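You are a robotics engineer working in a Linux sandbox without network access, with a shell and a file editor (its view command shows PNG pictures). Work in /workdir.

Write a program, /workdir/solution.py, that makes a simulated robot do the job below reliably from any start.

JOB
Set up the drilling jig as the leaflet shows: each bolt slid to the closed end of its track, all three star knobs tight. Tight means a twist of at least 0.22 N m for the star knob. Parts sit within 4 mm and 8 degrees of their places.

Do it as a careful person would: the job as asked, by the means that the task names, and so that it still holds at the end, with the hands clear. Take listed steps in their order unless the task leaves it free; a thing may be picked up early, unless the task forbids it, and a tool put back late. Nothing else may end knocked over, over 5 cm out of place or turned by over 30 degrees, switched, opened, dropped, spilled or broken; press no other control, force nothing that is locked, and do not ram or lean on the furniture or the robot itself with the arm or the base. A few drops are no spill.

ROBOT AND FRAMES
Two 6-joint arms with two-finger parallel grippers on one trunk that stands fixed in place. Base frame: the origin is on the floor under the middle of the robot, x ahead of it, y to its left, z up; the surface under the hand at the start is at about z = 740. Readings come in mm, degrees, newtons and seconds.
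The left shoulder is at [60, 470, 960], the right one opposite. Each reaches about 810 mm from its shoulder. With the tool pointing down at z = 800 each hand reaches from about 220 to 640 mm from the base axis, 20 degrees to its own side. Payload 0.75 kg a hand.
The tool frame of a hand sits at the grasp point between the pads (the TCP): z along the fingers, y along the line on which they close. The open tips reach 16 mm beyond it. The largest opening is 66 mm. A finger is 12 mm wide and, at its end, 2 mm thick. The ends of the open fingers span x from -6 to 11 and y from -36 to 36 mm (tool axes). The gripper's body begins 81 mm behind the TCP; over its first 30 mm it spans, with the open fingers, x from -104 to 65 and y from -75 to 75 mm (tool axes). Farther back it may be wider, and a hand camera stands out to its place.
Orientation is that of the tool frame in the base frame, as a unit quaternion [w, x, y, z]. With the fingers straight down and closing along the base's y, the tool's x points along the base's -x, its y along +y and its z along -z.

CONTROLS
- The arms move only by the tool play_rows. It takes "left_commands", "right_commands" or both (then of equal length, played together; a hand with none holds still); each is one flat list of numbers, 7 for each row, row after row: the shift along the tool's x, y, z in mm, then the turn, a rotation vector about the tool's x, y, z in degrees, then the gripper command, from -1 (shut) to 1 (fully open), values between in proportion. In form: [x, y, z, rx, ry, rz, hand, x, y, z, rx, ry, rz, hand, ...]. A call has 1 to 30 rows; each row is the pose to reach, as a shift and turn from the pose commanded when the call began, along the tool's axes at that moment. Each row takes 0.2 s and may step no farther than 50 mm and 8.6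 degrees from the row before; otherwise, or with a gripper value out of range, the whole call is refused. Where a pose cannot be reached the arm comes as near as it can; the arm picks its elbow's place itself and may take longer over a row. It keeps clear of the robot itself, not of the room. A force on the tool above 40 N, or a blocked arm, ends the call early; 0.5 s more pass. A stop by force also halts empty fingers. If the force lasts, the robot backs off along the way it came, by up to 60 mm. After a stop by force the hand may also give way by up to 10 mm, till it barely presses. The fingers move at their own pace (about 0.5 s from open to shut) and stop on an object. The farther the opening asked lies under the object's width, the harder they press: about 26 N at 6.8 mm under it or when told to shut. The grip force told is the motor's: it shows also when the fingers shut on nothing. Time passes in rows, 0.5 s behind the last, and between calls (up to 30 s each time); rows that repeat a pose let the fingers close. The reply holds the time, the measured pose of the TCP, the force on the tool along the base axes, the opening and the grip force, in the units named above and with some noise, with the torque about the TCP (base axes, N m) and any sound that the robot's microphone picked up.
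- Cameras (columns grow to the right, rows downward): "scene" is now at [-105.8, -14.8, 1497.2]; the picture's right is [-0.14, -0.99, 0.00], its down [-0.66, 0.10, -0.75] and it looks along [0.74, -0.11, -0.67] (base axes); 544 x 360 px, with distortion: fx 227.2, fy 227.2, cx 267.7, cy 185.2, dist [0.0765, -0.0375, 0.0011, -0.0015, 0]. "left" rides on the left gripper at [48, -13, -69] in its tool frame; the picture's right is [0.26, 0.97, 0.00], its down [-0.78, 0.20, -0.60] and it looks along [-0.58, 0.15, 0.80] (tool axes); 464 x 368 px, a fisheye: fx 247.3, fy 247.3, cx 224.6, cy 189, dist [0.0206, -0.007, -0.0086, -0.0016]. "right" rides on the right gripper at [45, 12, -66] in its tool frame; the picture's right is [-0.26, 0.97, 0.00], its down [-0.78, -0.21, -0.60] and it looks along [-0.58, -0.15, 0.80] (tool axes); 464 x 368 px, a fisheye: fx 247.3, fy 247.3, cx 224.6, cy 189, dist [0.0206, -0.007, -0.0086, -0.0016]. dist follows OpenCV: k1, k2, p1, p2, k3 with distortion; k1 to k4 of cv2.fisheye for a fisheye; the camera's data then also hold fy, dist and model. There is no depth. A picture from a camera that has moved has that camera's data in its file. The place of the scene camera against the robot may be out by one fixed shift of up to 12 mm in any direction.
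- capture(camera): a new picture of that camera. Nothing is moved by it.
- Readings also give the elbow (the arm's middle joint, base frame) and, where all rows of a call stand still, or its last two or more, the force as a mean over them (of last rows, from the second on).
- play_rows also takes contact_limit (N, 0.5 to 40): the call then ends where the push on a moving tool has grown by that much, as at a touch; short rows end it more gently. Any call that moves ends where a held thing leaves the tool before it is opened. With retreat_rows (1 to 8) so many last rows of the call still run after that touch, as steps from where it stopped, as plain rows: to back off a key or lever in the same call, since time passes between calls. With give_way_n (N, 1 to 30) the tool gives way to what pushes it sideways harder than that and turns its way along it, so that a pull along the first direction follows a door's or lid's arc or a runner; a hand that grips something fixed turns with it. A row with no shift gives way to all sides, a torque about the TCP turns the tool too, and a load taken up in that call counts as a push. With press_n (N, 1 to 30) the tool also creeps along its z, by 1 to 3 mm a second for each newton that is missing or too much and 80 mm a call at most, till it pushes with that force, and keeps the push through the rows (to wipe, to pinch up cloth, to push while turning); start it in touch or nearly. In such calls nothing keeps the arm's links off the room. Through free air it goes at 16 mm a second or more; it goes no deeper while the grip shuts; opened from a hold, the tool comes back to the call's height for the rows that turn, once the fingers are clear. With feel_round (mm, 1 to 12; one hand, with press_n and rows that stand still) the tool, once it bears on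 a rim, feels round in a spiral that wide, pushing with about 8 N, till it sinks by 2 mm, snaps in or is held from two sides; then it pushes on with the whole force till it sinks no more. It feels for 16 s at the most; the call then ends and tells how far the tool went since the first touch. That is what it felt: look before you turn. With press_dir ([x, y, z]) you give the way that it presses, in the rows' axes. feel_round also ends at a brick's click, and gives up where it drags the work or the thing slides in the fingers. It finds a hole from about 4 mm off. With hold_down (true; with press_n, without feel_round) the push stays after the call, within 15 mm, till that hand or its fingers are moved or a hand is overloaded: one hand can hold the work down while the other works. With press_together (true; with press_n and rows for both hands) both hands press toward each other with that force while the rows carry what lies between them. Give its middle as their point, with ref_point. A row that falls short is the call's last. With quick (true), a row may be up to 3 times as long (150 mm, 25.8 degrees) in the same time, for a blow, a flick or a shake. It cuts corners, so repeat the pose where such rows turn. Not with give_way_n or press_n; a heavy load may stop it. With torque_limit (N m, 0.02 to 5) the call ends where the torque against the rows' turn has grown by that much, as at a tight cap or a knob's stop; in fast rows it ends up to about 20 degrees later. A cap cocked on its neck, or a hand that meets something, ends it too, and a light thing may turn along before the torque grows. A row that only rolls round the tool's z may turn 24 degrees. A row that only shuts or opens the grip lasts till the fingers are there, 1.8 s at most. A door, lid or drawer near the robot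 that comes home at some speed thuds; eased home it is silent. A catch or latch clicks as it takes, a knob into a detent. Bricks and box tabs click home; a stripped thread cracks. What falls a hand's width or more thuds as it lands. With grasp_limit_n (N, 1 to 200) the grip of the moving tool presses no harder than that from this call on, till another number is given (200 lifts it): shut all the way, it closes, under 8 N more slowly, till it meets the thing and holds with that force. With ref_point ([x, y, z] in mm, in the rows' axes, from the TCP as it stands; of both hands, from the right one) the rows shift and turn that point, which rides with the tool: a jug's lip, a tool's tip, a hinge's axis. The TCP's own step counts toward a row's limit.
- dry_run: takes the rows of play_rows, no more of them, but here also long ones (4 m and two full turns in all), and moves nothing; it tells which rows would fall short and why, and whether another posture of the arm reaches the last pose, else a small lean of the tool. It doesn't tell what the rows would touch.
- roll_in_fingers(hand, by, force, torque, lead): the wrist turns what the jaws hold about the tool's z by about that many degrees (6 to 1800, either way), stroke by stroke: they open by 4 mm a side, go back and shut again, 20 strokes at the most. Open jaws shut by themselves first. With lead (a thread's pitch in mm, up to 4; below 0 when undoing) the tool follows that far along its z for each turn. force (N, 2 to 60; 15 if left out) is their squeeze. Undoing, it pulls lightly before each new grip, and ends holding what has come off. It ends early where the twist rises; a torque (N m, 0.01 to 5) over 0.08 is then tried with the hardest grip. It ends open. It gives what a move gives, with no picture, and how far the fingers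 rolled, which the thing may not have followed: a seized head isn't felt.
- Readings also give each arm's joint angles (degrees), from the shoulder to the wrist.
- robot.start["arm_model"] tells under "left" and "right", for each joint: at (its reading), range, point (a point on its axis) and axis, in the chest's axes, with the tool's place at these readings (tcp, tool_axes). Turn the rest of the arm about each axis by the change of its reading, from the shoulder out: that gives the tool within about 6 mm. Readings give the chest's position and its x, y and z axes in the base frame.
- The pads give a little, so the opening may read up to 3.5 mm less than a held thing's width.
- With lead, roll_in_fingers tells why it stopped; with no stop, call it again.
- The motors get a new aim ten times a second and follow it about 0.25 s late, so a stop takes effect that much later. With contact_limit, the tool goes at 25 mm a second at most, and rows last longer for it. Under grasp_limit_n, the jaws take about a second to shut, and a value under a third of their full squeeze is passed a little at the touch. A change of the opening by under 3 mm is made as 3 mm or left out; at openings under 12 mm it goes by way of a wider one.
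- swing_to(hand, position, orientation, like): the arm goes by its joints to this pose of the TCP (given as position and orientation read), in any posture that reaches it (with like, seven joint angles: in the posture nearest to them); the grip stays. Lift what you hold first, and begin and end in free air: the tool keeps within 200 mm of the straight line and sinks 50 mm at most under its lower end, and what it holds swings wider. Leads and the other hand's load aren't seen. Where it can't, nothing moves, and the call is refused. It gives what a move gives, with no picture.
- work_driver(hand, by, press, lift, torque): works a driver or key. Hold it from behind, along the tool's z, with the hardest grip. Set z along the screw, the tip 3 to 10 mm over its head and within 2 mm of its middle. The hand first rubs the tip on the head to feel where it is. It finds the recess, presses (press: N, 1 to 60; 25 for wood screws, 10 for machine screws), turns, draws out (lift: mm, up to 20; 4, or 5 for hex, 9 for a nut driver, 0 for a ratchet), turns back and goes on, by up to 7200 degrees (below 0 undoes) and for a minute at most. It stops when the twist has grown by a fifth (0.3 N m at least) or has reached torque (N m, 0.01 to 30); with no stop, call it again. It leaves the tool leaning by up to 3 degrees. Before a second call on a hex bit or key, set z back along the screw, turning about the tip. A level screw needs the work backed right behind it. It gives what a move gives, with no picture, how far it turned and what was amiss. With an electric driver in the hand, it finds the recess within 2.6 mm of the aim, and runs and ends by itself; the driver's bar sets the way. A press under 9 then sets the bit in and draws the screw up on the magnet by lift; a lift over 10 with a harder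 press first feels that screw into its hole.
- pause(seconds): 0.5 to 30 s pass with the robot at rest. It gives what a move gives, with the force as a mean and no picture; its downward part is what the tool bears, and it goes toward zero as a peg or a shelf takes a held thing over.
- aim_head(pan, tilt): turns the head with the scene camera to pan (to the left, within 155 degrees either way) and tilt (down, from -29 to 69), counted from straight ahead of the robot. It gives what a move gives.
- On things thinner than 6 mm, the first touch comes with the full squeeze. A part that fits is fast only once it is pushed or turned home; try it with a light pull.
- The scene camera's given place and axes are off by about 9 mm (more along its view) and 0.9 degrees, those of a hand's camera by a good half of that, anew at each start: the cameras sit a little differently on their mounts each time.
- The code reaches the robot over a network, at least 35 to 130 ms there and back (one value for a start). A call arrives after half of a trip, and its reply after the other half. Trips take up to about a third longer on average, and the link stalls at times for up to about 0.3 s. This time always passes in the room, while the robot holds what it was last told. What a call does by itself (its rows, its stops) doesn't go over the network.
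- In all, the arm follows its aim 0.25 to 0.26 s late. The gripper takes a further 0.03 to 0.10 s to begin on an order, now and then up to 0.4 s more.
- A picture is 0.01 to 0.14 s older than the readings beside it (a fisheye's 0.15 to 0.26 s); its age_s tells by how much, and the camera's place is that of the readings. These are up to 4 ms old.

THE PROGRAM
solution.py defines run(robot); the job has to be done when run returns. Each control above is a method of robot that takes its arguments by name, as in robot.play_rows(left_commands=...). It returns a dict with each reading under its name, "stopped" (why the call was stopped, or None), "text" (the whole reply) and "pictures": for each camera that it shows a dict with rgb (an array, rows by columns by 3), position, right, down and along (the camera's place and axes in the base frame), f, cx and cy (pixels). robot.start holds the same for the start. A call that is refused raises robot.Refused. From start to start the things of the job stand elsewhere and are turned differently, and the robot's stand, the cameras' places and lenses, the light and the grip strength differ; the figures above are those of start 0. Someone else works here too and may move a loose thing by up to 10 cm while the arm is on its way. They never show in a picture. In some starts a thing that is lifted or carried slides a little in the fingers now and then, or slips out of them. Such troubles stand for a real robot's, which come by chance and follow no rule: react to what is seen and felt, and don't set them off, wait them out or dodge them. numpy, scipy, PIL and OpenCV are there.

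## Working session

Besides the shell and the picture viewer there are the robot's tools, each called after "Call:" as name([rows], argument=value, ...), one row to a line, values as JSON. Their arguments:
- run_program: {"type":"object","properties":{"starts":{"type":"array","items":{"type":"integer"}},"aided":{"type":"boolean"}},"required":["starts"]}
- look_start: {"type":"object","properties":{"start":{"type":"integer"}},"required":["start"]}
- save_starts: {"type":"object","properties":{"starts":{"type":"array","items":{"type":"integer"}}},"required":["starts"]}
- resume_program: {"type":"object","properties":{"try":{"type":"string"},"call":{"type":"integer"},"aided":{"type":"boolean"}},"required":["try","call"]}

Start 0 reads:
clock: 0.0
left_position: [317.3, 156.6, 1055.3]
left_orientation: [-0.006, 0.001, 1.0, 0.008]
left_ft_force: [0.1, 0.1, -0.1]
left_ft_torque: [0.02, 0.03, 0.0]
left_width: 66.0
left_grasp_force: 0.1
left_joint angles: [50.6, 9.8, 0.0, 78.4, 0.0, 93.0, 50.4]
left_elbow: [130.1, 385.0, 1246.1]
right_position: [338.6, -95.9, 998.5]
right_orientation: [-0.007, -0.003, 1.0, -0.009]
right_ft_force: [0.3, 0.0, 0.4]
right_ft_torque: [-0.04, 0.01, 0.0]
right_width: 66.0
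right_grasp_force: 0.1
right_joint angles: [53.3, 22.8, 0.0, 70.1, 0.1, 88.4, 52.9]
right_elbow: [162.3, -333.0, 1213.2]
chest position: [0.1, -0.0, 959.9]
chest axes: [[1.0, 0.0, 0.0], [0.0, 1.0, 0.0], [0.0, 0.0, 1.0]]
head pan, tilt: [-8.3, 41.7]
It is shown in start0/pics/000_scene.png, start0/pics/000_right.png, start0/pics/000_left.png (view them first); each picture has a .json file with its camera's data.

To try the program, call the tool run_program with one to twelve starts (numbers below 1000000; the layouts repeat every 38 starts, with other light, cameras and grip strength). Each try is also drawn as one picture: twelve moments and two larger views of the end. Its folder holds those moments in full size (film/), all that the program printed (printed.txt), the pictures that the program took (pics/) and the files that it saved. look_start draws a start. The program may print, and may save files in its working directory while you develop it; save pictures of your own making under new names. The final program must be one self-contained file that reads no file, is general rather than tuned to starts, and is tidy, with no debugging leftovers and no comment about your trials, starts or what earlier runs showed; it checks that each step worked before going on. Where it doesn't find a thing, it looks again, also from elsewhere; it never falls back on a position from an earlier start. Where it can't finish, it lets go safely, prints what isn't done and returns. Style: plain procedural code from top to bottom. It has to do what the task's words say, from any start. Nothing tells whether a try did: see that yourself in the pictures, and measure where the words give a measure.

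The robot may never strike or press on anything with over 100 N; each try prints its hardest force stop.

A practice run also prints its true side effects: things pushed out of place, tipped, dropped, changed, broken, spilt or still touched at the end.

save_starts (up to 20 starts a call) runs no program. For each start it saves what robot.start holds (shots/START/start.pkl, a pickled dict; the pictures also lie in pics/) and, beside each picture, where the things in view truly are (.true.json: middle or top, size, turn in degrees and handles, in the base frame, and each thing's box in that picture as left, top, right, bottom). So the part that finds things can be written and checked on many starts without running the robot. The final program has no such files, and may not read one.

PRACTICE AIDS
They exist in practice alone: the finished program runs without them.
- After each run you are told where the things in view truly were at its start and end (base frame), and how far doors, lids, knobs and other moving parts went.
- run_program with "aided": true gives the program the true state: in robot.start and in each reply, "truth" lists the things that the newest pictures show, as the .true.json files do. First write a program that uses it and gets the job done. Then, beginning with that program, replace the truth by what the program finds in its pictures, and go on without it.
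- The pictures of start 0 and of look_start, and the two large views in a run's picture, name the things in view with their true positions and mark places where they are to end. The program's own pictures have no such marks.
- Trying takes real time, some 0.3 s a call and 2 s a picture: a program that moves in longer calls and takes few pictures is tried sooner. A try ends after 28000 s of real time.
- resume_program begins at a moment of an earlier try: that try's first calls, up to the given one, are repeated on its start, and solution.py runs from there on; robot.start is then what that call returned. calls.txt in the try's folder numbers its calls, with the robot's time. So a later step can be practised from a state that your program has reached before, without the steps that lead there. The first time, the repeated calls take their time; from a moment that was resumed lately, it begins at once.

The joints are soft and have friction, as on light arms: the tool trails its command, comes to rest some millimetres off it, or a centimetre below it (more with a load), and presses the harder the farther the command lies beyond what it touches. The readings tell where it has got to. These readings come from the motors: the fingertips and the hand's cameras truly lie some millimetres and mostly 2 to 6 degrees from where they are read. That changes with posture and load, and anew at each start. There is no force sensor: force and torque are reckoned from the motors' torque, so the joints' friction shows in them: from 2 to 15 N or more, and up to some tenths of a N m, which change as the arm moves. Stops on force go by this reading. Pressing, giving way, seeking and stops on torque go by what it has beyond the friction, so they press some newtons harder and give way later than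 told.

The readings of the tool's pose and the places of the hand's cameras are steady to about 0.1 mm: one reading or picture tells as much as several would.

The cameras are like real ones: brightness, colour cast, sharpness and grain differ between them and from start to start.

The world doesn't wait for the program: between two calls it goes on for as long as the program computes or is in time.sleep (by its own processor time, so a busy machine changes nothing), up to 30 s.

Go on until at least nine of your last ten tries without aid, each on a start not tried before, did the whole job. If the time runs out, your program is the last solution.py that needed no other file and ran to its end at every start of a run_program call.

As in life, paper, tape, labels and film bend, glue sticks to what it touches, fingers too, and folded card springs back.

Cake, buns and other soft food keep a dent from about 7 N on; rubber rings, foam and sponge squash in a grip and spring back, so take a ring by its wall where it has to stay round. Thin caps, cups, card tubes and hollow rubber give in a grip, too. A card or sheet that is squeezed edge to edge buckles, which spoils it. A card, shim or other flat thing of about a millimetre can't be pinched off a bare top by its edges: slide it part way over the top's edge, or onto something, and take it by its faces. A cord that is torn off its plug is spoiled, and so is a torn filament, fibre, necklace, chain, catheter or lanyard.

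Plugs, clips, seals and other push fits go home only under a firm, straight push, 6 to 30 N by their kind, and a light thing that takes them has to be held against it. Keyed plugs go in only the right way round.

```bash
cd /workdir; ls -laR . | head -50; cat start0/pics/*.json; nproc; free -g; python3 -V
```

```text
.:
total 16
drwxr-xr-x  4 agent agent 4096 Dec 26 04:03 .
drwxr-xr-x 22 root  root  4096 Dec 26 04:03 ..
drwxr-xr-x  2 agent agent 4096 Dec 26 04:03 pics
drwxr-xr-x  3 agent agent 4096 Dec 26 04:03 start0

./pics:
total 8
drwxr-xr-x 2 agent agent 4096 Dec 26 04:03 .
drwxr-xr-x 4 agent agent 4096 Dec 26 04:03 ..

./start0:
total 12
drwxr-xr-x 3 agent agent 4096 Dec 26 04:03 .
drwxr-xr-x 4 agent agent 4096 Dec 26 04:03 ..
drwxr-xr-x 2 agent agent 4096 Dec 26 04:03 pics

./start0/pics:
total 796
drwxr-xr-x 2 agent agent   4096 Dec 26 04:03 .
drwxr-xr-x 3 agent agent   4096 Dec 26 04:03 ..
-rw-r--r-- 1 agent agent    272 Jan  1  1970 000_left.json
-rw-r--r-- 1 agent agent 215150 Jan  1  1970 000_left.png
-rw-r--r-- 1 agent agent    274 Jan  1  1970 000_right.json
-rw-r--r-- 1 agent agent 266707 Jan  1  1970 000_right.png
-rw-r--r-- 1 agent agent    276 Jan  1  1970 000_scene.json
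-rw-r--r-- 1 agent agent 305475 Jan  1  1970 000_scene.png
{"position": [270.8, 143.6, 1124.1], "right": [-0.253, 0.9673, 0.0197], "down": [0.7844, 0.1932, 0.5894], "along": [0.5664, 0.1646, -0.8076], "f": 247.3, "cx": 224.6, "cy": 189.0, "fy": 247.3, "dist": [0.0206, -0.007, -0.0086, -0.0016], "model": "fisheye", "age_s": 0.213}{"position": [294.4, -82.4, 1064.8], "right": [0.2506, 0.9679, -0.0195], "down": [0.7853, -0.1914, 0.5888], "along": [0.5661, -0.1629, -0.808], "f": 247.3, "cx": 224.6, "cy": 189.0, "fy": 247.3, "dist": [0.0206, -0.007, -0.0086, -0.0016], "model": "fisheye", "age_s": 0.239}{"position": [-105.8, -14.8, 1497.2], "right": [-0.145, -0.9894, 0.0], "down": [-0.6588, 0.0965, -0.7461], "along": [0.7382, -0.1082, -0.6658], "f": 227.2, "cx": 267.7, "cy": 185.2, "fy": 227.2, "dist": [0.0765, -0.0375, 0.0011, -0.0015, 0], "model": "radial", "age_s": 0.028}2
               total        used        free      shared  buff/cache   available
Mem:               3           0           3           0           0           3
Swap:              0           0           0
Python 3.13.15
```

View /workdir/start0/pics/000_scene.png

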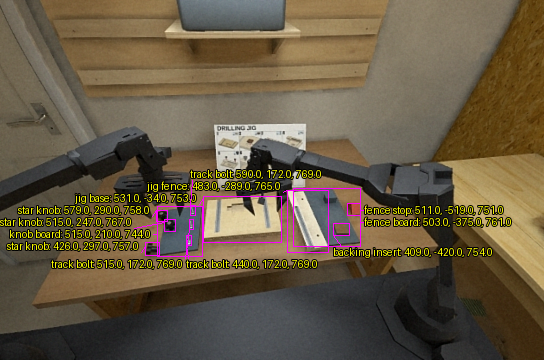

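View /workdir/start0/pics/000_right.png

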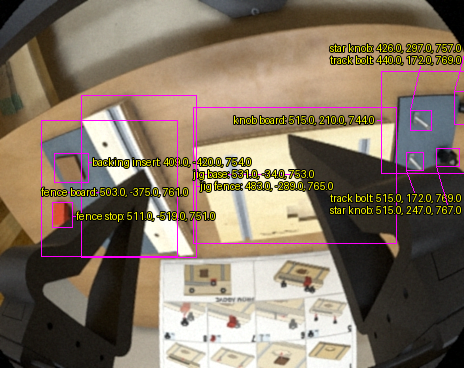

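View /workdir/start0/pics/000_left.png

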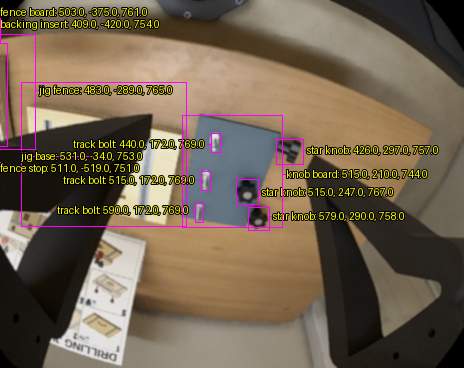

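Call:
save_starts(starts=[0,1,2,3,4,5,6,7,8,9,10,11,12,13,14,15,16,17,18,19])

```text
shots/0: start.pkl, pics/000_scene.true.json, pics/000_right.true.json, pics/000_left.true.json
shots/1: start.pkl, pics/000_scene.true.json, pics/000_right.true.json, pics/000_left.true.json
shots/2: start.pkl, pics/000_scene.true.json, pics/000_right.true.json, pics/000_left.true.json
shots/3: start.pkl, pics/000_scene.true.json, pics/000_right.true.json, pics/000_left.true.json
shots/4: start.pkl, pics/000_scene.true.json, pics/000_right.true.json, pics/000_left.true.json
shots/5: start.pkl, pics/000_scene.true.json, pics/000_right.true.json, pics/000_left.true.json
shots/6: start.pkl, pics/000_scene.true.json, pics/000_right.true.json, pics/000_left.true.json
shots/7: start.pkl, pics/000_scene.true.json, pics/000_right.true.json, pics/000_left.true.json
shots/8: start.pkl, pics/000_scene.true.json, pics/000_right.true.json, pics/000_left.true.json
shots/9: start.pkl, pics/000_scene.true.json, pics/000_right.true.json, pics/000_left.true.json
shots/10: start.pkl, pics/000_scene.true.json, pics/000_right.true.json, pics/000_left.true.json
shots/11: start.pkl, pics/000_scene.true.json, pics/000_right.true.json, pics/000_left.true.json
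shots/12: start.pkl, pics/000_scene.true.json, pics/000_right.true.json, pics/000_left.true.json
shots/13: start.pkl, pics/000_scene.true.json, pics/000_right.true.json, pics/000_left.true.json
shots/14: start.pkl, pics/000_scene.true.json, pics/000_right.true.json, pics/000_left.true.json
shots/15: start.pkl, pics/000_scene.true.json, pics/000_right.true.json, pics/000_left.true.json
shots/16: start.pkl, pics/000_scene.true.json, pics/000_right.true.json, pics/000_left.true.json
shots/17: start.pkl, pics/000_scene.true.json, pics/000_right.true.json, pics/000_left.true.json
shots/18: start.pkl, pics/000_scene.true.json, pics/000_right.true.json, pics/000_left.true.json
shots/19: start.pkl, pics/000_scene.true.json, pics/000_right.true.json, pics/000_left.true.json
```

Call:
look_start(start=1)

```text
clock: 0.0
left_position: [359.2, 288.2, 980.9]
left_orientation: [-0.008, 0.001, 1.0, 0.006]
left_ft_force: [-0.1, 0.5, 0.6]
left_ft_torque: [-0.02, 0.0, -0.02]
left_width: 66.0
left_grasp_force: 0.1
left_joint angles: [31.3, 0.9, 0.0, 104.2, 0.0, 76.0, 31.2]
left_elbow: [115.1, 436.0, 1258.8]
right_position: [389.0, -618.1, 943.9]
right_orientation: [-0.012, 0.002, 1.0, 0.005]
right_ft_force: [-1.0, -0.3, -0.4]
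right_ft_torque: [0.03, 0.0, -0.01]
right_width: 66.0
right_grasp_force: 0.0
right_joint angles: [-24.2, 5.3, 0.0, 106.2, -0.1, 70.1, -24.0]
right_elbow: [138.9, -506.0, 1253.1]
chest position: [0.2, 0.0, 960.1]
chest axes: [[1.0, 0.0, 0.0], [0.0, 1.0, 0.0], [0.0, 0.0, 1.0]]
head pan, tilt: [13.0, 51.1]
pictures: runs/002_start1/pics/000_scene.png, runs/002_start1/pics/000_right.png, runs/002_start1/pics/000_left.png
```

```bash
cd /workdir; ls shots/0 shots/0/pics; cat shots/0/pics/000_scene.true.json; echo; python3 -c "
import pickle
d=pickle.load(open('shots/0/start.pkl','rb'))
for k,v in d.items():
    if k!='pictures': print(k, repr(v)[:3000])
for k,v in d['pictures'].items(): print(k,{a:(b if a!='rgb' else b.shape) for a,b in v.items()})
"; pip list 2>/dev/null
```

```text
shots/0:
pics
start.pkl

shots/0/pics:
000_left.json
000_left.png
000_left.true.json
000_right.json
000_right.png
000_right.true.json
000_scene.json
000_scene.png
000_scene.true.json
{"time_s": 0.0, "things": [{"name": "jig base", "centre": [531.0, -34.0, 753.0], "size": [300.0, 200.0, 26.0], "yaw": 87.0, "tilt": 0, "foot_top_z": [740.0, 766.0], "box": [203, 196, 281, 242]}, {"name": "backing insert", "centre": [409.0, -420.0, 754.0], "size": [50.0, 50.0, 11.0], "yaw": -8.0, "tilt": 0, "foot_top_z": [749.0, 760.0], "box": [333, 223, 349, 235]}, {"name": "jig fence", "centre": [483.0, -289.0, 765.0], "size": [300.0, 81.0, 32.0], "yaw": -178.0, "tilt": 0, "foot_top_z": [749.0, 781.0], "box": [287, 190, 328, 252]}, {"name": "fence stop", "centre": [511.0, -519.0, 751.0], "size": [36.0, 45.0, 48.0], "yaw": -95.0, "tilt": 44, "foot_top_z": [718.0, 784.0], "box": [347, 203, 360, 215]}, {"name": "track bolt", "centre": [440.0, 172.0, 769.0], "size": [12.0, 22.0, 40.0], "yaw": -90.0, "tilt": 0, "foot_top_z":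 [749.0, 789.0], "box": [186, 235, 191, 245]}, {"name": "track bolt", "centre": [515.0, 172.0, 769.0], "size": [12.0, 22.0, 40.0], "yaw": -90.0, "tilt": 0, "foot_top_z": [749.0, 789.0], "box": [189, 219, 193, 229]}, {"name": "track bolt", "centre": [590.0, 172.0, 769.0], "size": [12.0, 22.0, 40.0], "yaw": -90.0, "tilt": 0, "foot_top_z": [749.0, 789.0], "box": [190, 205, 195, 215]}, {"name": "star knob", "centre": [426.0, 297.0, 757.0], "size": [39.0, 37.0, 37.0], "yaw": -13.0, "tilt": 69, "foot_top_z": [726.0, 788.0], "box": [145, 242, 159, 255]}, {"name": "star knob", "centre": [515.0, 247.0, 767.0], "size": [39.0, 37.0, 37.0], "yaw": 90.0, "tilt": 0, "foot_top_z": [749.0, 786.0], "box": [164, 219, 175, 231]}, {"name": "star knob", "centre": [579.0, 290.0, 758.0], "size": [39.0, 37.0, 37.0], "yaw": -119.0, "tilt": 0, "foot_top_z": [740.0, 777.0], "box": [156, 210, 167, 221]}, {"name": "knob board", "centre": [515.0, 210.0, 744.0], "size": [140.0, 220.0, 9.0], "yaw": -90.0, "tilt": 0, "foot_top_z": [740.0, 749.0], "box": [157, 206, 202, 256]}, {"name": "fence board", "centre": [503.0, -375.0, 761.0], "size": [200.0, 310.0, 43.0], "yaw": -92.0, "tilt": 0, "foot_top_z": [740.0, 783.0], "box": [293, 188, 360, 246]}]}
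stopped None
text 'clock: 0.0\nleft_position: [317.3, 156.6, 1055.3]\nleft_orientation: [-0.006, 0.001, 1.0, 0.008]\nleft_ft_force: [0.1, 0.1, -0.1]\nleft_ft_torque: [0.02, 0.03, 0.0]\nleft_width: 66.0\nleft_grasp_force: 0.1\nleft_joint angles: [50.6, 9.8, 0.0, 78.4, 0.0, 93.0, 50.4]\nleft_elbow: [130.1, 385.0, 1246.1]\nright_position: [338.6, -95.9, 998.5]\nright_orientation: [-0.007, -0.003, 1.0, -0.009]\nright_ft_force: [0.3, 0.0, 0.4]\nright_ft_torque: [-0.04, 0.01, 0.0]\nright_width: 66.0\nright_grasp_force: 0.1\nright_joint angles: [53.3, 22.8, 0.0, 70.1, 0.1, 88.4, 52.9]\nright_elbow: [162.3, -333.0, 1213.2]\nchest position: [0.1, -0.0, 959.9]\nchest axes: [[1.0, 0.0, 0.0], [0.0, 1.0, 0.0], [0.0, 0.0, 1.0]]\nhead pan, tilt: [-8.3, 41.7]'
clock 0.0
left_position [317.3, 156.6, 1055.3]
left_orientation [-0.006, 0.001, 1.0, 0.008]
left_ft_force [0.1, 0.1, -0.1]
left_ft_torque [0.02, 0.03, 0.0]
left_width 66.0
left_grasp_force 0.1
left_joint angles [50.6, 9.8, 0.0, 78.4, 0.0, 93.0, 50.4]
left_elbow [130.1, 385.0, 1246.1]
right_position [338.6, -95.9, 998.5]
right_orientation [-0.007, -0.003, 1.0, -0.009]
right_ft_force [0.3, 0.0, 0.4]
right_ft_torque [-0.04, 0.01, 0.0]
right_width 66.0
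right_grasp_force 0.1
right_joint angles [53.3, 22.8, 0.0, 70.1, 0.1, 88.4, 52.9]
right_elbow [162.3, -333.0, 1213.2]
chest position [0.1, -0.0, 959.9]
chest axes [[1.0, 0.0, 0.0], [0.0, 1.0, 0.0], [0.0, 0.0, 1.0]]
head pan, tilt [-8.3, 41.7]
arm_model {'left': {'at': [50.59, 9.79, 0.0, 78.38, 0.03, 93.03, 50.4], 'range': [[-175.0, 175.0], [-104.0, 70.0], [0.0, 0.0], [2.0, 178.0], [-175.0, 175.0], [-105.0, 126.0], [-175.0, 175.0]], 'point': [[60.0, 470.0, -48.0], [60.0, 470.0, 0.0], [60.0, 470.0, 0.0], [129.6, 385.2, 285.5], [256.5, 230.8, 291.9], [320.0, 153.6, 295.1], [318.6, 155.2, 190.4]], 'axis': [[0.0, 0.0, -1.0], [0.7727, 0.6348, 0.0], [0.0, 0.0, 0.0], [0.7727, 0.6348, 0.0], [-0.6345, 0.7723, -0.032], [0.7727, 0.6348, -0.0005], [0.0137, -0.0159, 0.9998]], 'slides': [False, False, False, False, False, False, False], 'tcp': [317.3, 156.7, 95.4], 'tool_axes': [[-0.9999, 0.0025, 0.0129], [0.0027, 0.9999, 0.0158], [-0.0129, 0.0159, -0.9998]]}, 'right': {'at': [53.31, 22.82, 0.0, 70.09, 0.06, 88.38, 52.94], 'range': [[-175.0, 175.0], [-104.0, 70.0], [0.0, 0.0], [2.0, 178.0], [-175.0, 175.0], [-105.0, 126.0], [-175.0, 175.0]], 'point': [[60.0, -470.0, -48.1], [60.0, -470.0, 0.0], [60.0, -470.0, 0.0], [162.3, -332.7, 253.4], [281.7, -172.5, 243.3], [341.4, -92.4, 238.2], [339.9, -94.3, 133.5]], 'axis': [[0.0, 0.0, 1.0], [-0.8018, 0.5975, 0.0], [0.0, 0.0, 0.0], [-0.8018, 0.5975, 0.0], [0.5968, 0.8008, -0.0507], [-0.8018, 0.5976, 0.001], [-0.0143, -0.0174, -0.9997]], 'slides': [False, False, False, False, False, False, False], 'tcp': [338.6, -95.9, 38.5], 'tool_axes': [[-0.9999, -0.0054, 0.0136], [-0.0056, 0.9998, -0.0173], [-0.0135, -0.0174, -0.9998]]}}
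scene {'position': array([-105.8,  -14.8, 1497.2]), 'right': array([-0.145 , -0.9894,  0.    ]), 'down': array([-0.6588,  0.0965, -0.7461]), 'along': array([ 0.7382, -0.1082, -0.6658]), 'f': 227.2, 'cx': 267.7, 'cy': 185.2, 'fy': 227.2, 'dist': array([ 0.0765, -0.0375,  0.0011, -0.0015,  0.    ]), 'model': 'radial', 'age_s': 0.028, 'rgb': (360, 544, 3)}
right {'position': array([ 294.4,  -82.4, 1064.8]), 'right': array([ 0.2506,  0.9679, -0.0195]), 'down': array([ 0.7853, -0.1914,  0.5888]), 'along': array([ 0.5661, -0.1629, -0.808 ]), 'f': 247.3, 'cx': 224.6, 'cy': 189.0, 'fy': 247.3, 'dist': array([ 0.0206, -0.007 , -0.0086, -0.0016]), 'model': 'fisheye', 'age_s': 0.239, 'rgb': (368, 464, 3)}
left {'position': array([ 270.8,  143.6, 1124.1]), 'right': array([-0.253 ,  0.9673,  0.0197]), 'down': array([0.7844, 0.1932, 0.5894]), 'along': array([ 0.5664,  0.1646, -0.8076]), 'f': 247.3, 'cx': 224.6, 'cy': 189.0, 'fy': 247.3, 'dist': array([ 0.0206, -0.007 , -0.0086, -0.0016]), 'model': 'fisheye', 'age_s': 0.213, 'rgb': (368, 464, 3)}
```

View /workdir/runs/002_start1/pics/000_scene.png

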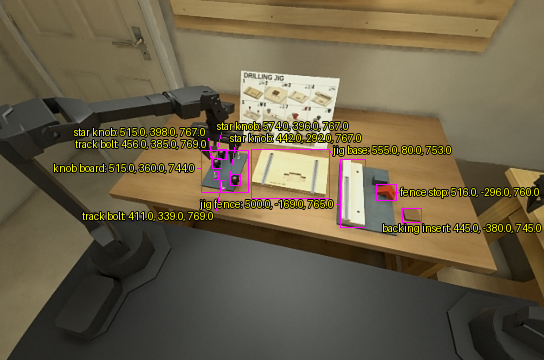

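```bash
cd /workdir; mkdir -p tmp; cat > tab.py <<'E'
import json,sys,glob
for s in map(int,sys.argv[1:]):
    seen={}
    for c in ('scene','left','right'):
        for t in json.load(open(f'shots/{s}/pics/000_{c}.true.json'))['things']:
            seen[(t['name'],tuple(t['centre']))]=t
    print('start',s)
    for k,t in seen.items():
        print('  ',t['name'].ljust(15),t['centre'],t['size'],'yaw',t['yaw'],'tilt',t['tilt'], {a:b for a,b in t.items() if a not in ('name','centre','size','yaw','tilt','box','foot_top_z')} or '')
E
python3 tab.py $(seq 0 19) | sed 's/\.0//g'
python3 -c "
from PIL import Image
ims=[Image.open(f'shots/{s}/pics/000_scene.png') for s in range(6)]
W=Image.new('RGB',(544*3,360*2))
for i,m in enumerate(ims): W.paste(m,((i%3)*544,(i//3)*360))
W.save('tmp/a.png')
Image.open('shots/0/pics/000_right.png').rotate(180).resize((464*3,368*3),Image.LANCZOS).save('tmp/b.png')
"
```

```text
start 0
   jig base        [531, -34, 753] [300, 200, 26] yaw 87 tilt 0 
   backing insert  [409, -420, 754] [50, 50, 11] yaw -8 tilt 0 
   jig fence       [483, -289, 765] [300, 81, 32] yaw -178 tilt 0 
   fence stop      [511, -519, 751] [36, 45, 48] yaw -95 tilt 44 
   track bolt      [440, 172, 769] [12, 22, 40] yaw -90 tilt 0 
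   track bolt      [515, 172, 769] [12, 22, 40] yaw -90 tilt 0 
   track bolt      [590, 172, 769] [12, 22, 40] yaw -90 tilt 0 
   star knob       [426, 297, 757] [39, 37, 37] yaw -13 tilt 69 
   star knob       [515, 247, 767] [39, 37, 37] yaw 90 tilt 0 
   star knob       [579, 290, 758] [39, 37, 37] yaw -119 tilt 0 
   knob board      [515, 210, 744] [140, 220, 9] yaw -90 tilt 0 
   fence board     [503, -375, 761] [200, 310, 43] yaw -92 tilt 0 
start 1
   jig base        [555, 80, 753] [300, 200, 26] yaw -90 tilt 0 
   backing insert  [445, -380, 745] [50, 50, 11] yaw 4 tilt 0 
   jig fence       [500, -169, 765] [300, 81, 32] yaw 180 tilt 0 
   fence stop      [516, -296, 760] [36, 45, 48] yaw 159 tilt 44 
   track bolt      [411, 339, 769] [12, 22, 40] yaw -32 tilt 0 
   track bolt      [456, 385, 769] [12, 22, 40] yaw 44 tilt 0 
   track bolt      [590, 322, 769] [12, 22, 40] yaw -90 tilt 0 
   star knob       [442, 292, 767] [39, 37, 37] yaw 83 tilt 0 
   star knob       [515, 398, 767] [39, 37, 37] yaw 90 tilt 0 
   star knob       [574, 396, 767] [39, 37, 37] yaw 67 tilt 0 
   knob board      [515, 360, 744] [140, 220, 9] yaw -90 tilt 0 
start 2
   jig base        [548, -3, 753] [300, 200, 26] yaw 35 tilt 0 
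   backing insert  [419, -440, 751] [50, 50, 11] yaw 123 tilt 10 
   jig fence       [550, -269, 765] [300, 81, 32] yaw 180 tilt 0 
   fence stop      [556, -427, 755] [36, 45, 48] yaw -171 tilt 56 
   track bolt      [490, 222, 769] [12, 22, 40] yaw -90 tilt 0 
   track bolt      [565, 222, 769] [12, 22, 40] yaw -90 tilt 0 
   track bolt      [640, 222, 769] [12, 22, 40] yaw -90 tilt 0 
   star knob       [407, 392, 758] [39, 37, 37] yaw 13 tilt 180 
   star knob       [565, 298, 767] [39, 37, 37] yaw 90 tilt 0 
   star knob       [643, 282, 767] [39, 37, 37] yaw -79 tilt 0 
   knob board      [565, 260, 744] [140, 220, 9] yaw -90 tilt 0 
start 3
   jig base        [418, 74, 753] [300, 200, 26] yaw 83 tilt 0 
   backing insert  [452, -295, 754] [50, 50, 11] yaw -114 tilt 0 
   jig fence       [450, -169, 765] [300, 81, 32] yaw 180 tilt 0 
   fence stop      [365, -377, 751] [36, 45, 48] yaw 97 tilt 44 
   track bolt      [362, 458, 745] [12, 22, 40] yaw -90 tilt 94 
   track bolt      [465, 323, 769] [12, 22, 40] yaw -90 tilt 0 
   track bolt      [515, 322, 769] [12, 22, 40] yaw -113 tilt 0 
   star knob       [406, 389, 767] [39, 37, 37] yaw 8 tilt 0 
   star knob       [465, 398, 767] [39, 37, 37] yaw 90 tilt 0 
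   star knob       [540, 398, 767] [39, 37, 37] yaw 90 tilt 0 
   knob board      [465, 360, 744] [140, 220, 9] yaw -90 tilt 0 
   fence board     [450, -220, 761] [200, 310, 43] yaw -90 tilt 0 
start 4
   jig base        [547, 44, 753] [300, 200, 26] yaw -8 tilt 0 
   backing insert  [521, -382, 754] [50, 50, 11] yaw 44 tilt 0 
   jig fence       [546, -216, 765] [300, 81, 32] yaw -161 tilt 6 
   fence stop      [394, -407, 755] [36, 45, 48] yaw 120 tilt 56 
   track bolt      [506, 220, 769] [12, 22, 40] yaw -63 tilt 0 
   track bolt      [565, 222, 769] [12, 22, 40] yaw -90 tilt 0 
   track bolt      [640, 222, 769] [12, 22, 40] yaw -90 tilt 0 
   star knob       [471, 270, 767] [39, 37, 37] yaw 14 tilt 0 
   star knob       [565, 298, 767] [39, 37, 37] yaw 90 tilt 0 
   star knob       [689, 339, 758] [39, 37, 37] yaw -8 tilt 0 
   knob board      [565, 260, 744] [140, 220, 9] yaw -90 tilt 0 
start 5
   jig base        [514, 125, 753] [300, 200, 26] yaw -177 tilt 0 
   jig fence       [491, -170, 765] [300, 81, 32] yaw 179 tilt 0 
   fence stop      [480, -272, 760] [36, 45, 48] yaw 99 tilt 44 
   track bolt      [440, 323, 769] [12, 22, 40] yaw -90 tilt 0 
   track bolt      [515, 323, 769] [12, 22, 40] yaw -90 tilt 0 
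   star knob       [439, 368, 767] [39, 37, 37] yaw 41 tilt 0 
   star knob       [525, 271, 758] [39, 37, 37] yaw -10 tilt 0 
   star knob       [590, 398, 767] [39, 37, 37] yaw 90 tilt 0 
   knob board      [515, 360, 744] [140, 220, 9] yaw -90 tilt 0 
   fence board     [490, -220, 761] [200, 310, 43] yaw -91 tilt 0 
start 6
   jig base        [474, 27, 753] [300, 200, 26] yaw 50 tilt 0 
   backing insert  [583, -403, 750] [50, 50, 11] yaw -46 tilt 8 
   jig fence       [500, -219, 765] [300, 81, 32] yaw -180 tilt 0 
   fence stop      [497, -319, 760] [36, 45, 48] yaw -128 tilt 44 
   track bolt      [436, 296, 769] [12, 22, 40] yaw -113 tilt 0 
   track bolt      [515, 273, 769] [12, 22, 40] yaw -90 tilt 0 
   track bolt      [567, 270, 769] [12, 22, 40] yaw 50 tilt 0 
   star knob       [455, 345, 767] [39, 37, 37] yaw 114 tilt 0 
   star knob       [515, 348, 767] [39, 37, 37] yaw 90 tilt 0 
   star knob       [620, 374, 767] [39, 37, 37] yaw 106 tilt 0 
   knob board      [515, 310, 744] [140, 220, 9] yaw -90 tilt 0 
   fence board     [500, -270, 761] [200, 310, 43] yaw -90 tilt 0 
start 7
   jig base        [555, 80, 753] [300, 200, 26] yaw -90 tilt 0 
   backing insert  [375, -261, 754] [50, 50, 11] yaw 157 tilt 0 
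   jig fence       [500, -169, 765] [300, 81, 32] yaw 180 tilt 0 
   fence stop      [455, -350, 751] [36, 45, 48] yaw 70 tilt 44 
   track bolt      [369, 403, 745] [12, 22, 40] yaw -6 tilt 94 
   track bolt      [515, 323, 769] [12, 22, 40] yaw -90 tilt 0 
   track bolt      [590, 346, 769] [12, 22, 40] yaw -76 tilt 0 
   star knob       [427, 330, 767] [39, 37, 37] yaw -86 tilt 0 
   star knob       [499, 385, 767] [39, 37, 37] yaw 134 tilt 0 
   star knob       [617, 429, 767] [39, 37, 37] yaw 65 tilt 0 
   knob board      [515, 360, 744] [140, 220, 9] yaw -90 tilt 0 
   fence board     [500, -220, 761] [200, 310, 43] yaw -90 tilt 0 
start 8
   jig base        [555, 72, 753] [300, 200, 26] yaw -176 tilt 0 
   backing insert  [554, -410, 745] [50, 50, 11] yaw -126 tilt 0 
   jig fence       [550, -219, 765] [300, 81, 32] yaw -180 tilt 0 
   fence stop      [435, -377, 756] [36, 45, 48] yaw -23 tilt 32 
   track bolt      [496, 241, 769] [12, 22, 40] yaw -102 tilt 0 
   track bolt      [565, 273, 769] [12, 22, 40] yaw -90 tilt 0 
   track bolt      [640, 273, 769] [12, 22, 40] yaw -90 tilt 0 
   star knob       [461, 337, 767] [39, 37, 37] yaw -26 tilt 0 
   star knob       [560, 334, 767] [39, 37, 37] yaw -86 tilt 0 
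   star knob       [636, 331, 767] [39, 37, 37] yaw -87 tilt 0 
   knob board      [565, 310, 744] [140, 220, 9] yaw -90 tilt 0 
   fence board     [550, -270, 761] [200, 310, 43] yaw -90 tilt 0 
start 9
   jig base        [452, -85, 753] [300, 200, 26] yaw -92 tilt 0 
   backing insert  [481, -478, 753] [50, 50, 11] yaw -117 tilt 13 
   jig fence       [504, -320, 765] [300, 81, 32] yaw 176 tilt 0 
   fence stop      [604, -464, 756] [36, 45, 48] yaw -3 tilt 32 
   track bolt      [393, 235, 760] [12, 22, 40] yaw -92 tilt 0 
   track bolt      [523, 192, 769] [12, 22, 40] yaw -180 tilt 0 
   track bolt      [594, 170, 769] [12, 22, 40] yaw -94 tilt 0 
   star knob       [449, 220, 767] [39, 37, 37] yaw -172 tilt 0 
   star knob       [523, 249, 767] [39, 37, 37] yaw 86 tilt 0 
   star knob       [598, 244, 767] [39, 37, 37] yaw 86 tilt 0 
   knob board      [521, 212, 744] [140, 220, 9] yaw -94 tilt 0 
   fence board     [501, -370, 761] [200, 310, 43] yaw -94 tilt 0 
start 10
   jig base        [511, -37, 753] [300, 200, 26] yaw 180 tilt 0 
   backing insert  [392, -376, 753] [50, 50, 11] yaw 70 tilt 15 
   jig fence       [500, -219, 765] [300, 81, 32] yaw -180 tilt 0 
   fence stop      [600, -407, 751] [36, 45, 48] yaw -41 tilt 44 
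   track bolt      [455, 264, 769] [12, 22, 40] yaw 14 tilt 0 
   track bolt      [515, 273, 769] [12, 22, 40] yaw -90 tilt 0 
   track bolt      [590, 289, 769] [12, 22, 40] yaw 68 tilt 0 
   star knob       [391, 369, 758] [39, 37, 37] yaw -1 tilt 0 
   star knob       [512, 358, 767] [39, 37, 37] yaw -142 tilt 0 
   star knob       [590, 363, 767] [39, 37, 37] yaw -4 tilt 0 
   knob board      [515, 310, 744] [140, 220, 9] yaw -90 tilt 0 
   fence board     [500, -270, 761] [200, 310, 43] yaw -90 tilt 0 
start 11
   jig base        [485, -57, 753] [300, 200, 26] yaw 124 tilt 0 
   backing insert  [429, -480, 754] [50, 50, 11] yaw -166 tilt 19 
   jig fence       [510, -308, 765] [300, 81, 32] yaw -178 tilt 0 
   fence stop      [508, -443, 760] [36, 45, 48] yaw 60 tilt 44 
   track bolt      [392, 184, 760] [12, 22, 40] yaw -13 tilt 0 
   track bolt      [515, 173, 769] [12, 22, 40] yaw -90 tilt 0 
   track bolt      [590, 173, 769] [12, 22, 40] yaw -90 tilt 0 
   star knob       [447, 218, 767] [39, 37, 37] yaw 125 tilt 0 
   star knob       [521, 268, 767] [39, 37, 37] yaw 37 tilt 0 
   star knob       [590, 248, 767] [39, 37, 37] yaw 90 tilt 0 
   fence board     [488, -370, 761] [200, 310, 43] yaw -84 tilt 0 
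   leaflet         [809, -82, 873] [420, 193, 265] yaw -92 tilt 0 
start 12
   jig base        [476, -71, 753] [300, 200, 26] yaw -27 tilt 0 
   backing insert  [490, -435, 754] [50, 50, 11] yaw -136 tilt 0 
   jig fence       [492, -321, 765] [300, 81, 32] yaw 178 tilt 0 
   fence stop      [612, -440, 760] [36, 45, 48] yaw 49 tilt 44 
   track bolt      [369, 223, 745] [12, 22, 40] yaw -179 tilt 94 
   track bolt      [501, 166, 769] [12, 22, 40] yaw -25 tilt 0 
   track bolt      [620, 292, 760] [12, 22, 40] yaw -149 tilt 0 
   star knob       [448, 354, 758] [39, 37, 37] yaw 172 tilt 180 
   star knob       [515, 224, 767] [39, 37, 37] yaw -158 tilt 0 
   star knob       [590, 248, 767] [39, 37, 37] yaw 90 tilt 0 
   knob board      [515, 210, 744] [140, 220, 9] yaw -90 tilt 0 
   fence board     [491, -371, 761] [200, 310, 43] yaw -92 tilt 0 
start 13
   jig base        [527, 29, 753] [300, 200, 26] yaw 89 tilt 0 
   backing insert  [409, -343, 754] [50, 50, 11] yaw -40 tilt 0 
   jig fence       [500, -219, 765] [300, 81, 32] yaw -180 tilt 0 
   fence stop      [402, -437, 751] [36, 45, 48] yaw 145 tilt 44 
   track bolt      [421, 284, 769] [12, 22, 40] yaw 101 tilt 0 
   track bolt      [500, 295, 769] [12, 22, 40] yaw -143 tilt 0 
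   track bolt      [590, 273, 769] [12, 22, 40] yaw -90 tilt 0 
   star knob       [347, 342, 758] [39, 37, 37] yaw 60 tilt 180 
   star knob       [471, 348, 767] [39, 37, 37] yaw 44 tilt 0 
   star knob       [602, 374, 767] [39, 37, 37] yaw -87 tilt 0 
   fence board     [500, -270, 761] [200, 310, 43] yaw -90 tilt 0 
   knob board      [515, 310, 744] [140, 220, 9] yaw -90 tilt 0 
start 14
   jig base        [465, 12, 753] [300, 200, 26] yaw 89 tilt 0 
   backing insert  [488, -478, 745] [50, 50, 11] yaw 150 tilt 0 
   jig fence       [523, -280, 765] [300, 81, 32] yaw -173 tilt 0 
   fence stop      [511, -382, 760] [36, 45, 48] yaw -110 tilt 44 
   track bolt      [373, 225, 745] [12, 22, 40] yaw 173 tilt 94 
   track bolt      [515, 223, 769] [12, 22, 40] yaw -90 tilt 0 
   track bolt      [590, 223, 769] [12, 22, 40] yaw -90 tilt 0 
   star knob       [391, 344, 758] [39, 37, 37] yaw -19 tilt 0 
   star knob       [515, 298, 767] [39, 37, 37] yaw 90 tilt 0 
   star knob       [598, 295, 767] [39, 37, 37] yaw -94 tilt 0 
   knob board      [515, 260, 744] [140, 220, 9] yaw -90 tilt 0 
   fence board     [500, -320, 761] [200, 310, 43] yaw -90 tilt 0 
start 15
   jig base        [442, 193, 753] [300, 200, 26] yaw 172 tilt 0 
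   backing insert  [321, -210, 754] [50, 50, 11] yaw -68 tilt 0 
   jig fence       [450, -119, 765] [300, 81, 32] yaw -180 tilt 0 
   fence stop      [476, -312, 751] [36, 45, 48] yaw -68 tilt 44 
   track bolt      [385, 340, 769] [12, 22, 40] yaw -142 tilt 0 
   track bolt      [465, 397, 769] [12, 22, 40] yaw 67 tilt 0 
   track bolt      [544, 371, 769] [12, 22, 40] yaw -88 tilt 0 
   star knob       [345, 452, 758] [39, 37, 37] yaw 21 tilt 0 
   star knob       [408, 424, 767] [39, 37, 37] yaw -94 tilt 0 
   star knob       [570, 466, 767] [39, 37, 37] yaw 70 tilt 0 
   fence board     [450, -170, 761] [200, 310, 43] yaw -90 tilt 0 
   knob board      [467, 406, 744] [140, 220, 9] yaw -88 tilt 0 
start 16
   jig base        [514, 26, 753] [300, 200, 26] yaw -54 tilt 0 
   backing insert  [407, -426, 745] [50, 50, 11] yaw 135 tilt 0 
   jig fence       [529, -229, 765] [300, 81, 32] yaw 6 tilt 0 
   fence stop      [519, -406, 751] [36, 45, 48] yaw -32 tilt 44 
   track bolt      [409, 307, 769] [12, 22, 40] yaw 70 tilt 0 
   track bolt      [515, 273, 769] [12, 22, 40] yaw -90 tilt 0 
   track bolt      [600, 296, 769] [12, 22, 40] yaw -107 tilt 0 
   star knob       [418, 394, 758] [39, 37, 37] yaw -98 tilt 0 
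   star knob       [486, 329, 767] [39, 37, 37] yaw -54 tilt 0 
   star knob       [590, 348, 767] [39, 37, 37] yaw 90 tilt 0 
   knob board      [515, 310, 744] [140, 220, 9] yaw -90 tilt 0 
   fence board     [500, -270, 761] [200, 310, 43] yaw -90 tilt 0 
start 17
   jig base        [476, 51, 753] [300, 200, 26] yaw -177 tilt 0 
   backing insert  [438, -402, 750] [50, 50, 11] yaw -40 tilt 8 
   jig fence       [474, -182, 765] [300, 81, 32] yaw 163 tilt 0 
   fence stop      [441, -296, 760] [36, 45, 48] yaw 90 tilt 44 
   track bolt      [440, 273, 769] [12, 22, 40] yaw -90 tilt 0 
   track bolt      [515, 273, 769] [12, 22, 40] yaw -90 tilt 0 
   track bolt      [590, 273, 769] [12, 22, 40] yaw -90 tilt 0 
   star knob       [440, 348, 767] [39, 37, 37] yaw 90 tilt 0 
   star knob       [515, 348, 767] [39, 37, 37] yaw 90 tilt 0 
   star knob       [600, 379, 767] [39, 37, 37] yaw -158 tilt 0 
   knob board      [515, 310, 744] [140, 220, 9] yaw -90 tilt 0 
   fence board     [500, -270, 761] [200, 310, 43] yaw -90 tilt 0 
start 18
   jig base        [484, 54, 753] [300, 200, 26] yaw 34 tilt 0 
   backing insert  [524, -369, 754] [50, 50, 11] yaw 56 tilt 0 
   jig fence       [512, -221, 765] [300, 81, 32] yaw 178 tilt 0 
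   fence stop      [645, -396, 755] [36, 45, 48] yaw -139 tilt 56 
   track bolt      [440, 273, 769] [12, 22, 40] yaw -90 tilt 0 
   track bolt      [515, 273, 769] [12, 22, 40] yaw -90 tilt 0 
   track bolt      [566, 283, 769] [12, 22, 40] yaw -16 tilt 0 
   star knob       [440, 348, 767] [39, 37, 37] yaw 90 tilt 0 
   star knob       [507, 326, 767] [39, 37, 37] yaw 180 tilt 0 
   star knob       [600, 365, 767] [39, 37, 37] yaw -172 tilt 0 
   knob board      [515, 310, 744] [140, 220, 9] yaw -90 tilt 0 
   fence board     [510, -271, 761] [200, 310, 43] yaw -92 tilt 0 
start 19
   jig base        [510, 10, 753] [300, 200, 26] yaw 99 tilt 0 
   backing insert  [624, -309, 754] [50, 50, 11] yaw -103 tilt 0 
   jig fence       [500, -219, 765] [300, 81, 32] yaw 180 tilt 0 
   fence stop      [573, -405, 751] [36, 45, 48] yaw 60 tilt 44 
   track bolt      [372, 372, 745] [12, 22, 40] yaw -26 tilt 94 
   track bolt      [515, 273, 769] [12, 22, 40] yaw -90 tilt 0 
   track bolt      [590, 273, 769] [12, 22, 40] yaw -90 tilt 0 
   star knob       [440, 348, 767] [39, 37, 37] yaw 90 tilt 0 
   star knob       [502, 359, 767] [39, 37, 37] yaw 110 tilt 0 
   star knob       [618, 379, 767] [39, 37, 37] yaw -104 tilt 0 
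   knob board      [515, 310, 744] [140, 220, 9] yaw -90 tilt 0 
   fence board     [500, -270, 761] [200, 310, 43] yaw -90 tilt 0 
```

View /workdir/tmp/a.png

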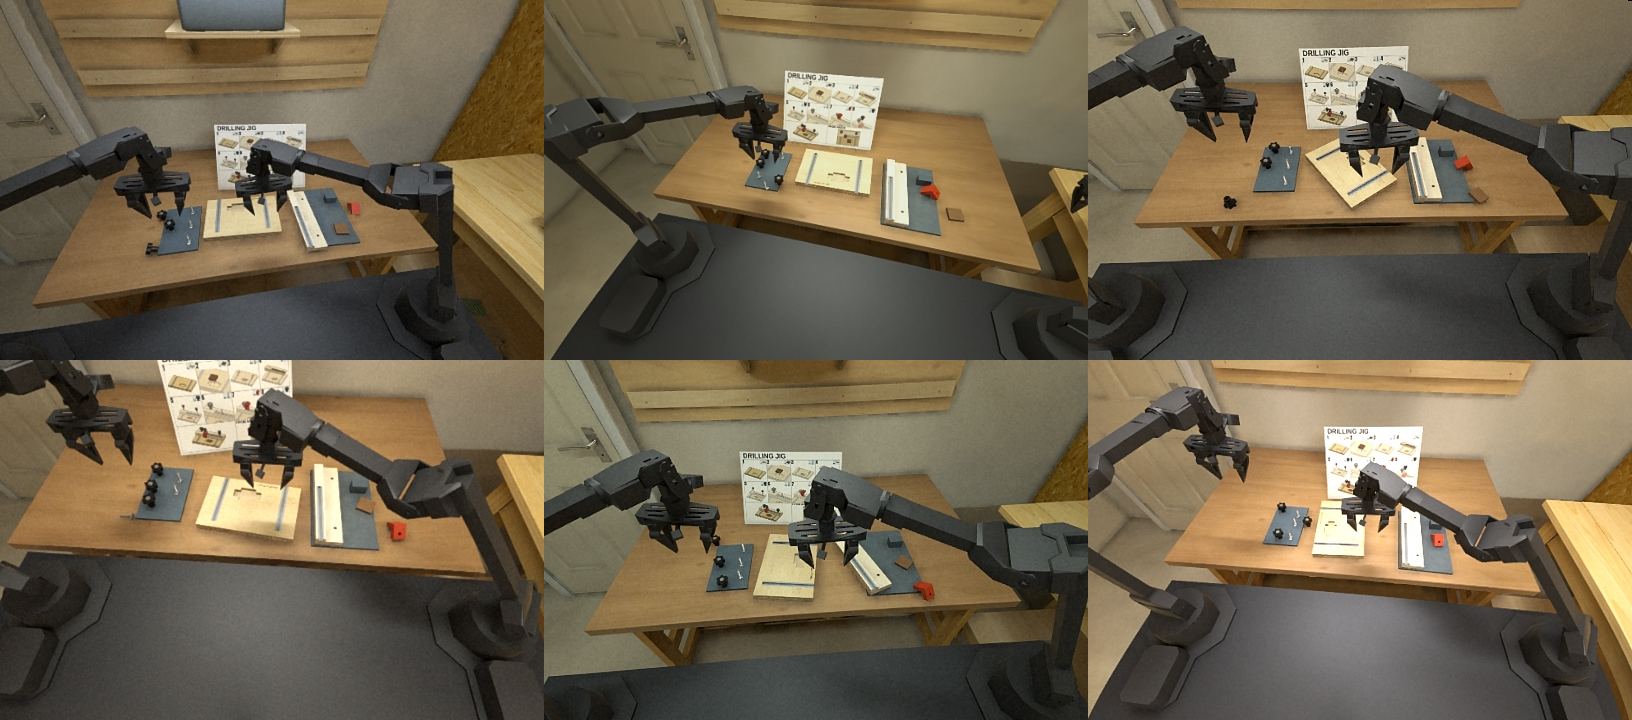

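View /workdir/tmp/b.png

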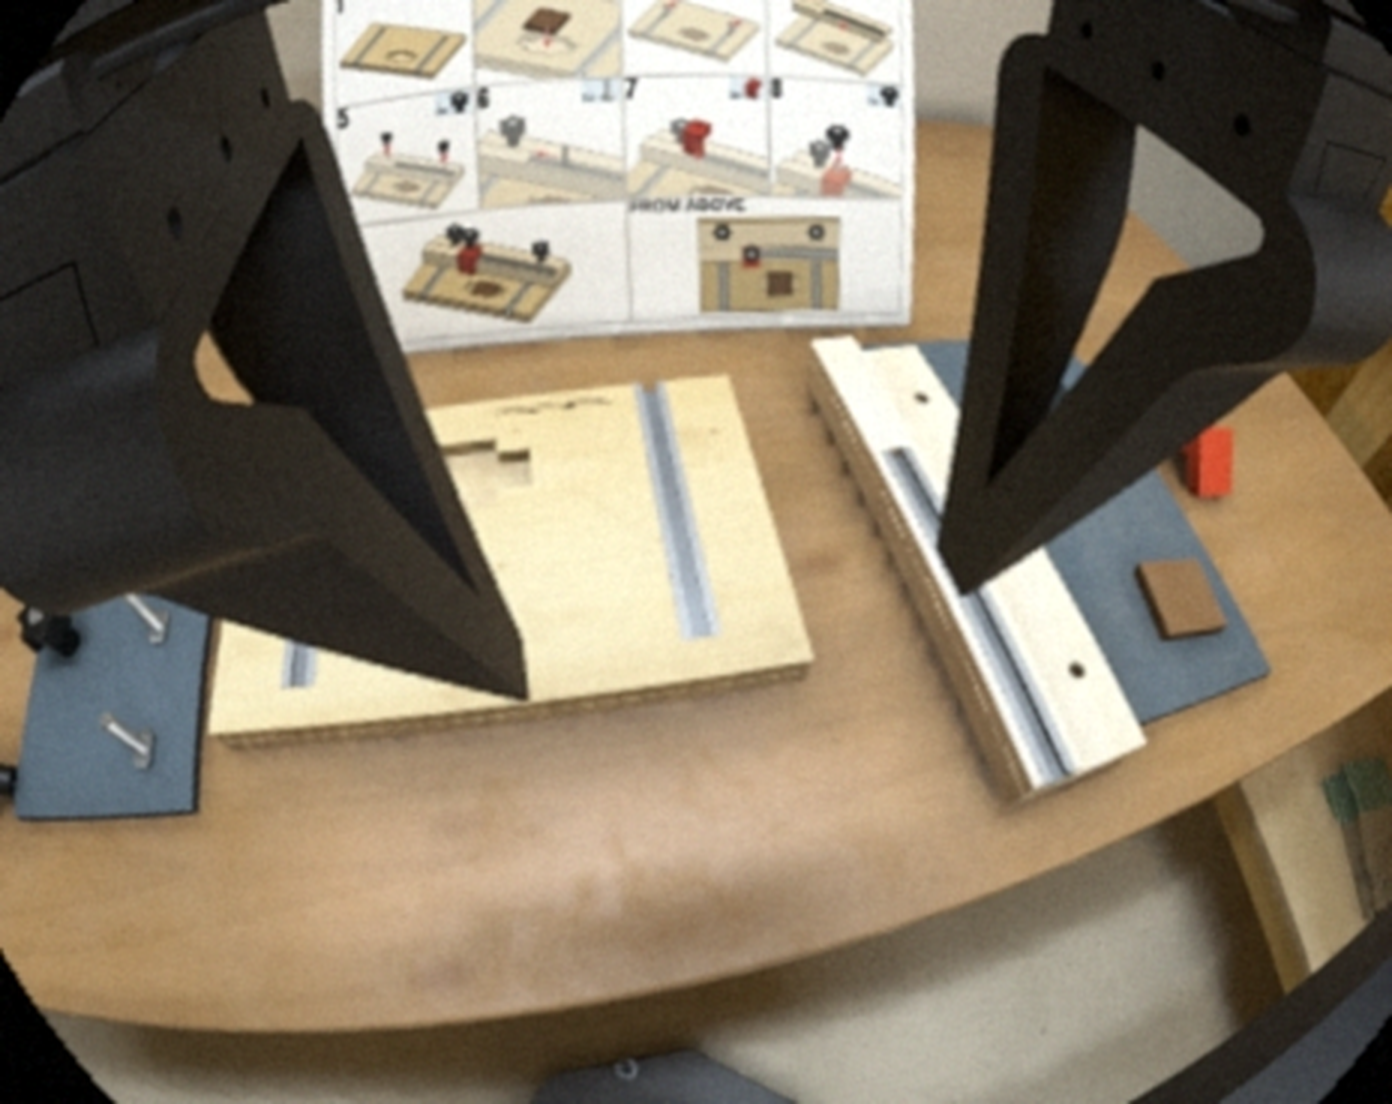

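Call:
save_starts(starts=[20,21,22,23,24,25,26,27,28,29,30,31,32,33,34,35,36,37,38,39])

```text
shots/20: start.pkl, pics/000_scene.true.json, pics/000_right.true.json, pics/000_left.true.json
shots/21: start.pkl, pics/000_scene.true.json, pics/000_right.true.json, pics/000_left.true.json
shots/22: start.pkl, pics/000_scene.true.json, pics/000_right.true.json, pics/000_left.true.json
shots/23: start.pkl, pics/000_scene.true.json, pics/000_right.true.json, pics/000_left.true.json
shots/24: start.pkl, pics/000_scene.true.json, pics/000_right.true.json, pics/000_left.true.json
shots/25: start.pkl, pics/000_scene.true.json, pics/000_right.true.json, pics/000_left.true.json
shots/26: start.pkl, pics/000_scene.true.json, pics/000_right.true.json, pics/000_left.true.json
shots/27: start.pkl, pics/000_scene.true.json, pics/000_right.true.json, pics/000_left.true.json
shots/28: start.pkl, pics/000_scene.true.json, pics/000_right.true.json, pics/000_left.true.json
shots/29: start.pkl, pics/000_scene.true.json, pics/000_right.true.json, pics/000_left.true.json
shots/30: start.pkl, pics/000_scene.true.json, pics/000_right.true.json, pics/000_left.true.json
shots/31: start.pkl, pics/000_scene.true.json, pics/000_right.true.json, pics/000_left.true.json
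shots/32: start.pkl, pics/000_scene.true.json, pics/000_right.true.json, pics/000_left.true.json
shots/33: start.pkl, pics/000_scene.true.json, pics/000_right.true.json, pics/000_left.true.json
shots/34: start.pkl, pics/000_scene.true.json, pics/000_right.true.json, pics/000_left.true.json
shots/35: start.pkl, pics/000_scene.true.json, pics/000_right.true.json, pics/000_left.true.json
shots/36: start.pkl, pics/000_scene.true.json, pics/000_right.true.json, pics/000_left.true.json
shots/37: start.pkl, pics/000_scene.true.json, pics/000_right.true.json, pics/000_left.true.json
shots/38: start.pkl, pics/000_scene.true.json, pics/000_right.true.json, pics/000_left.true.json
shots/39: start.pkl, pics/000_scene.true.json, pics/000_right.true.json, pics/000_left.true.json
```

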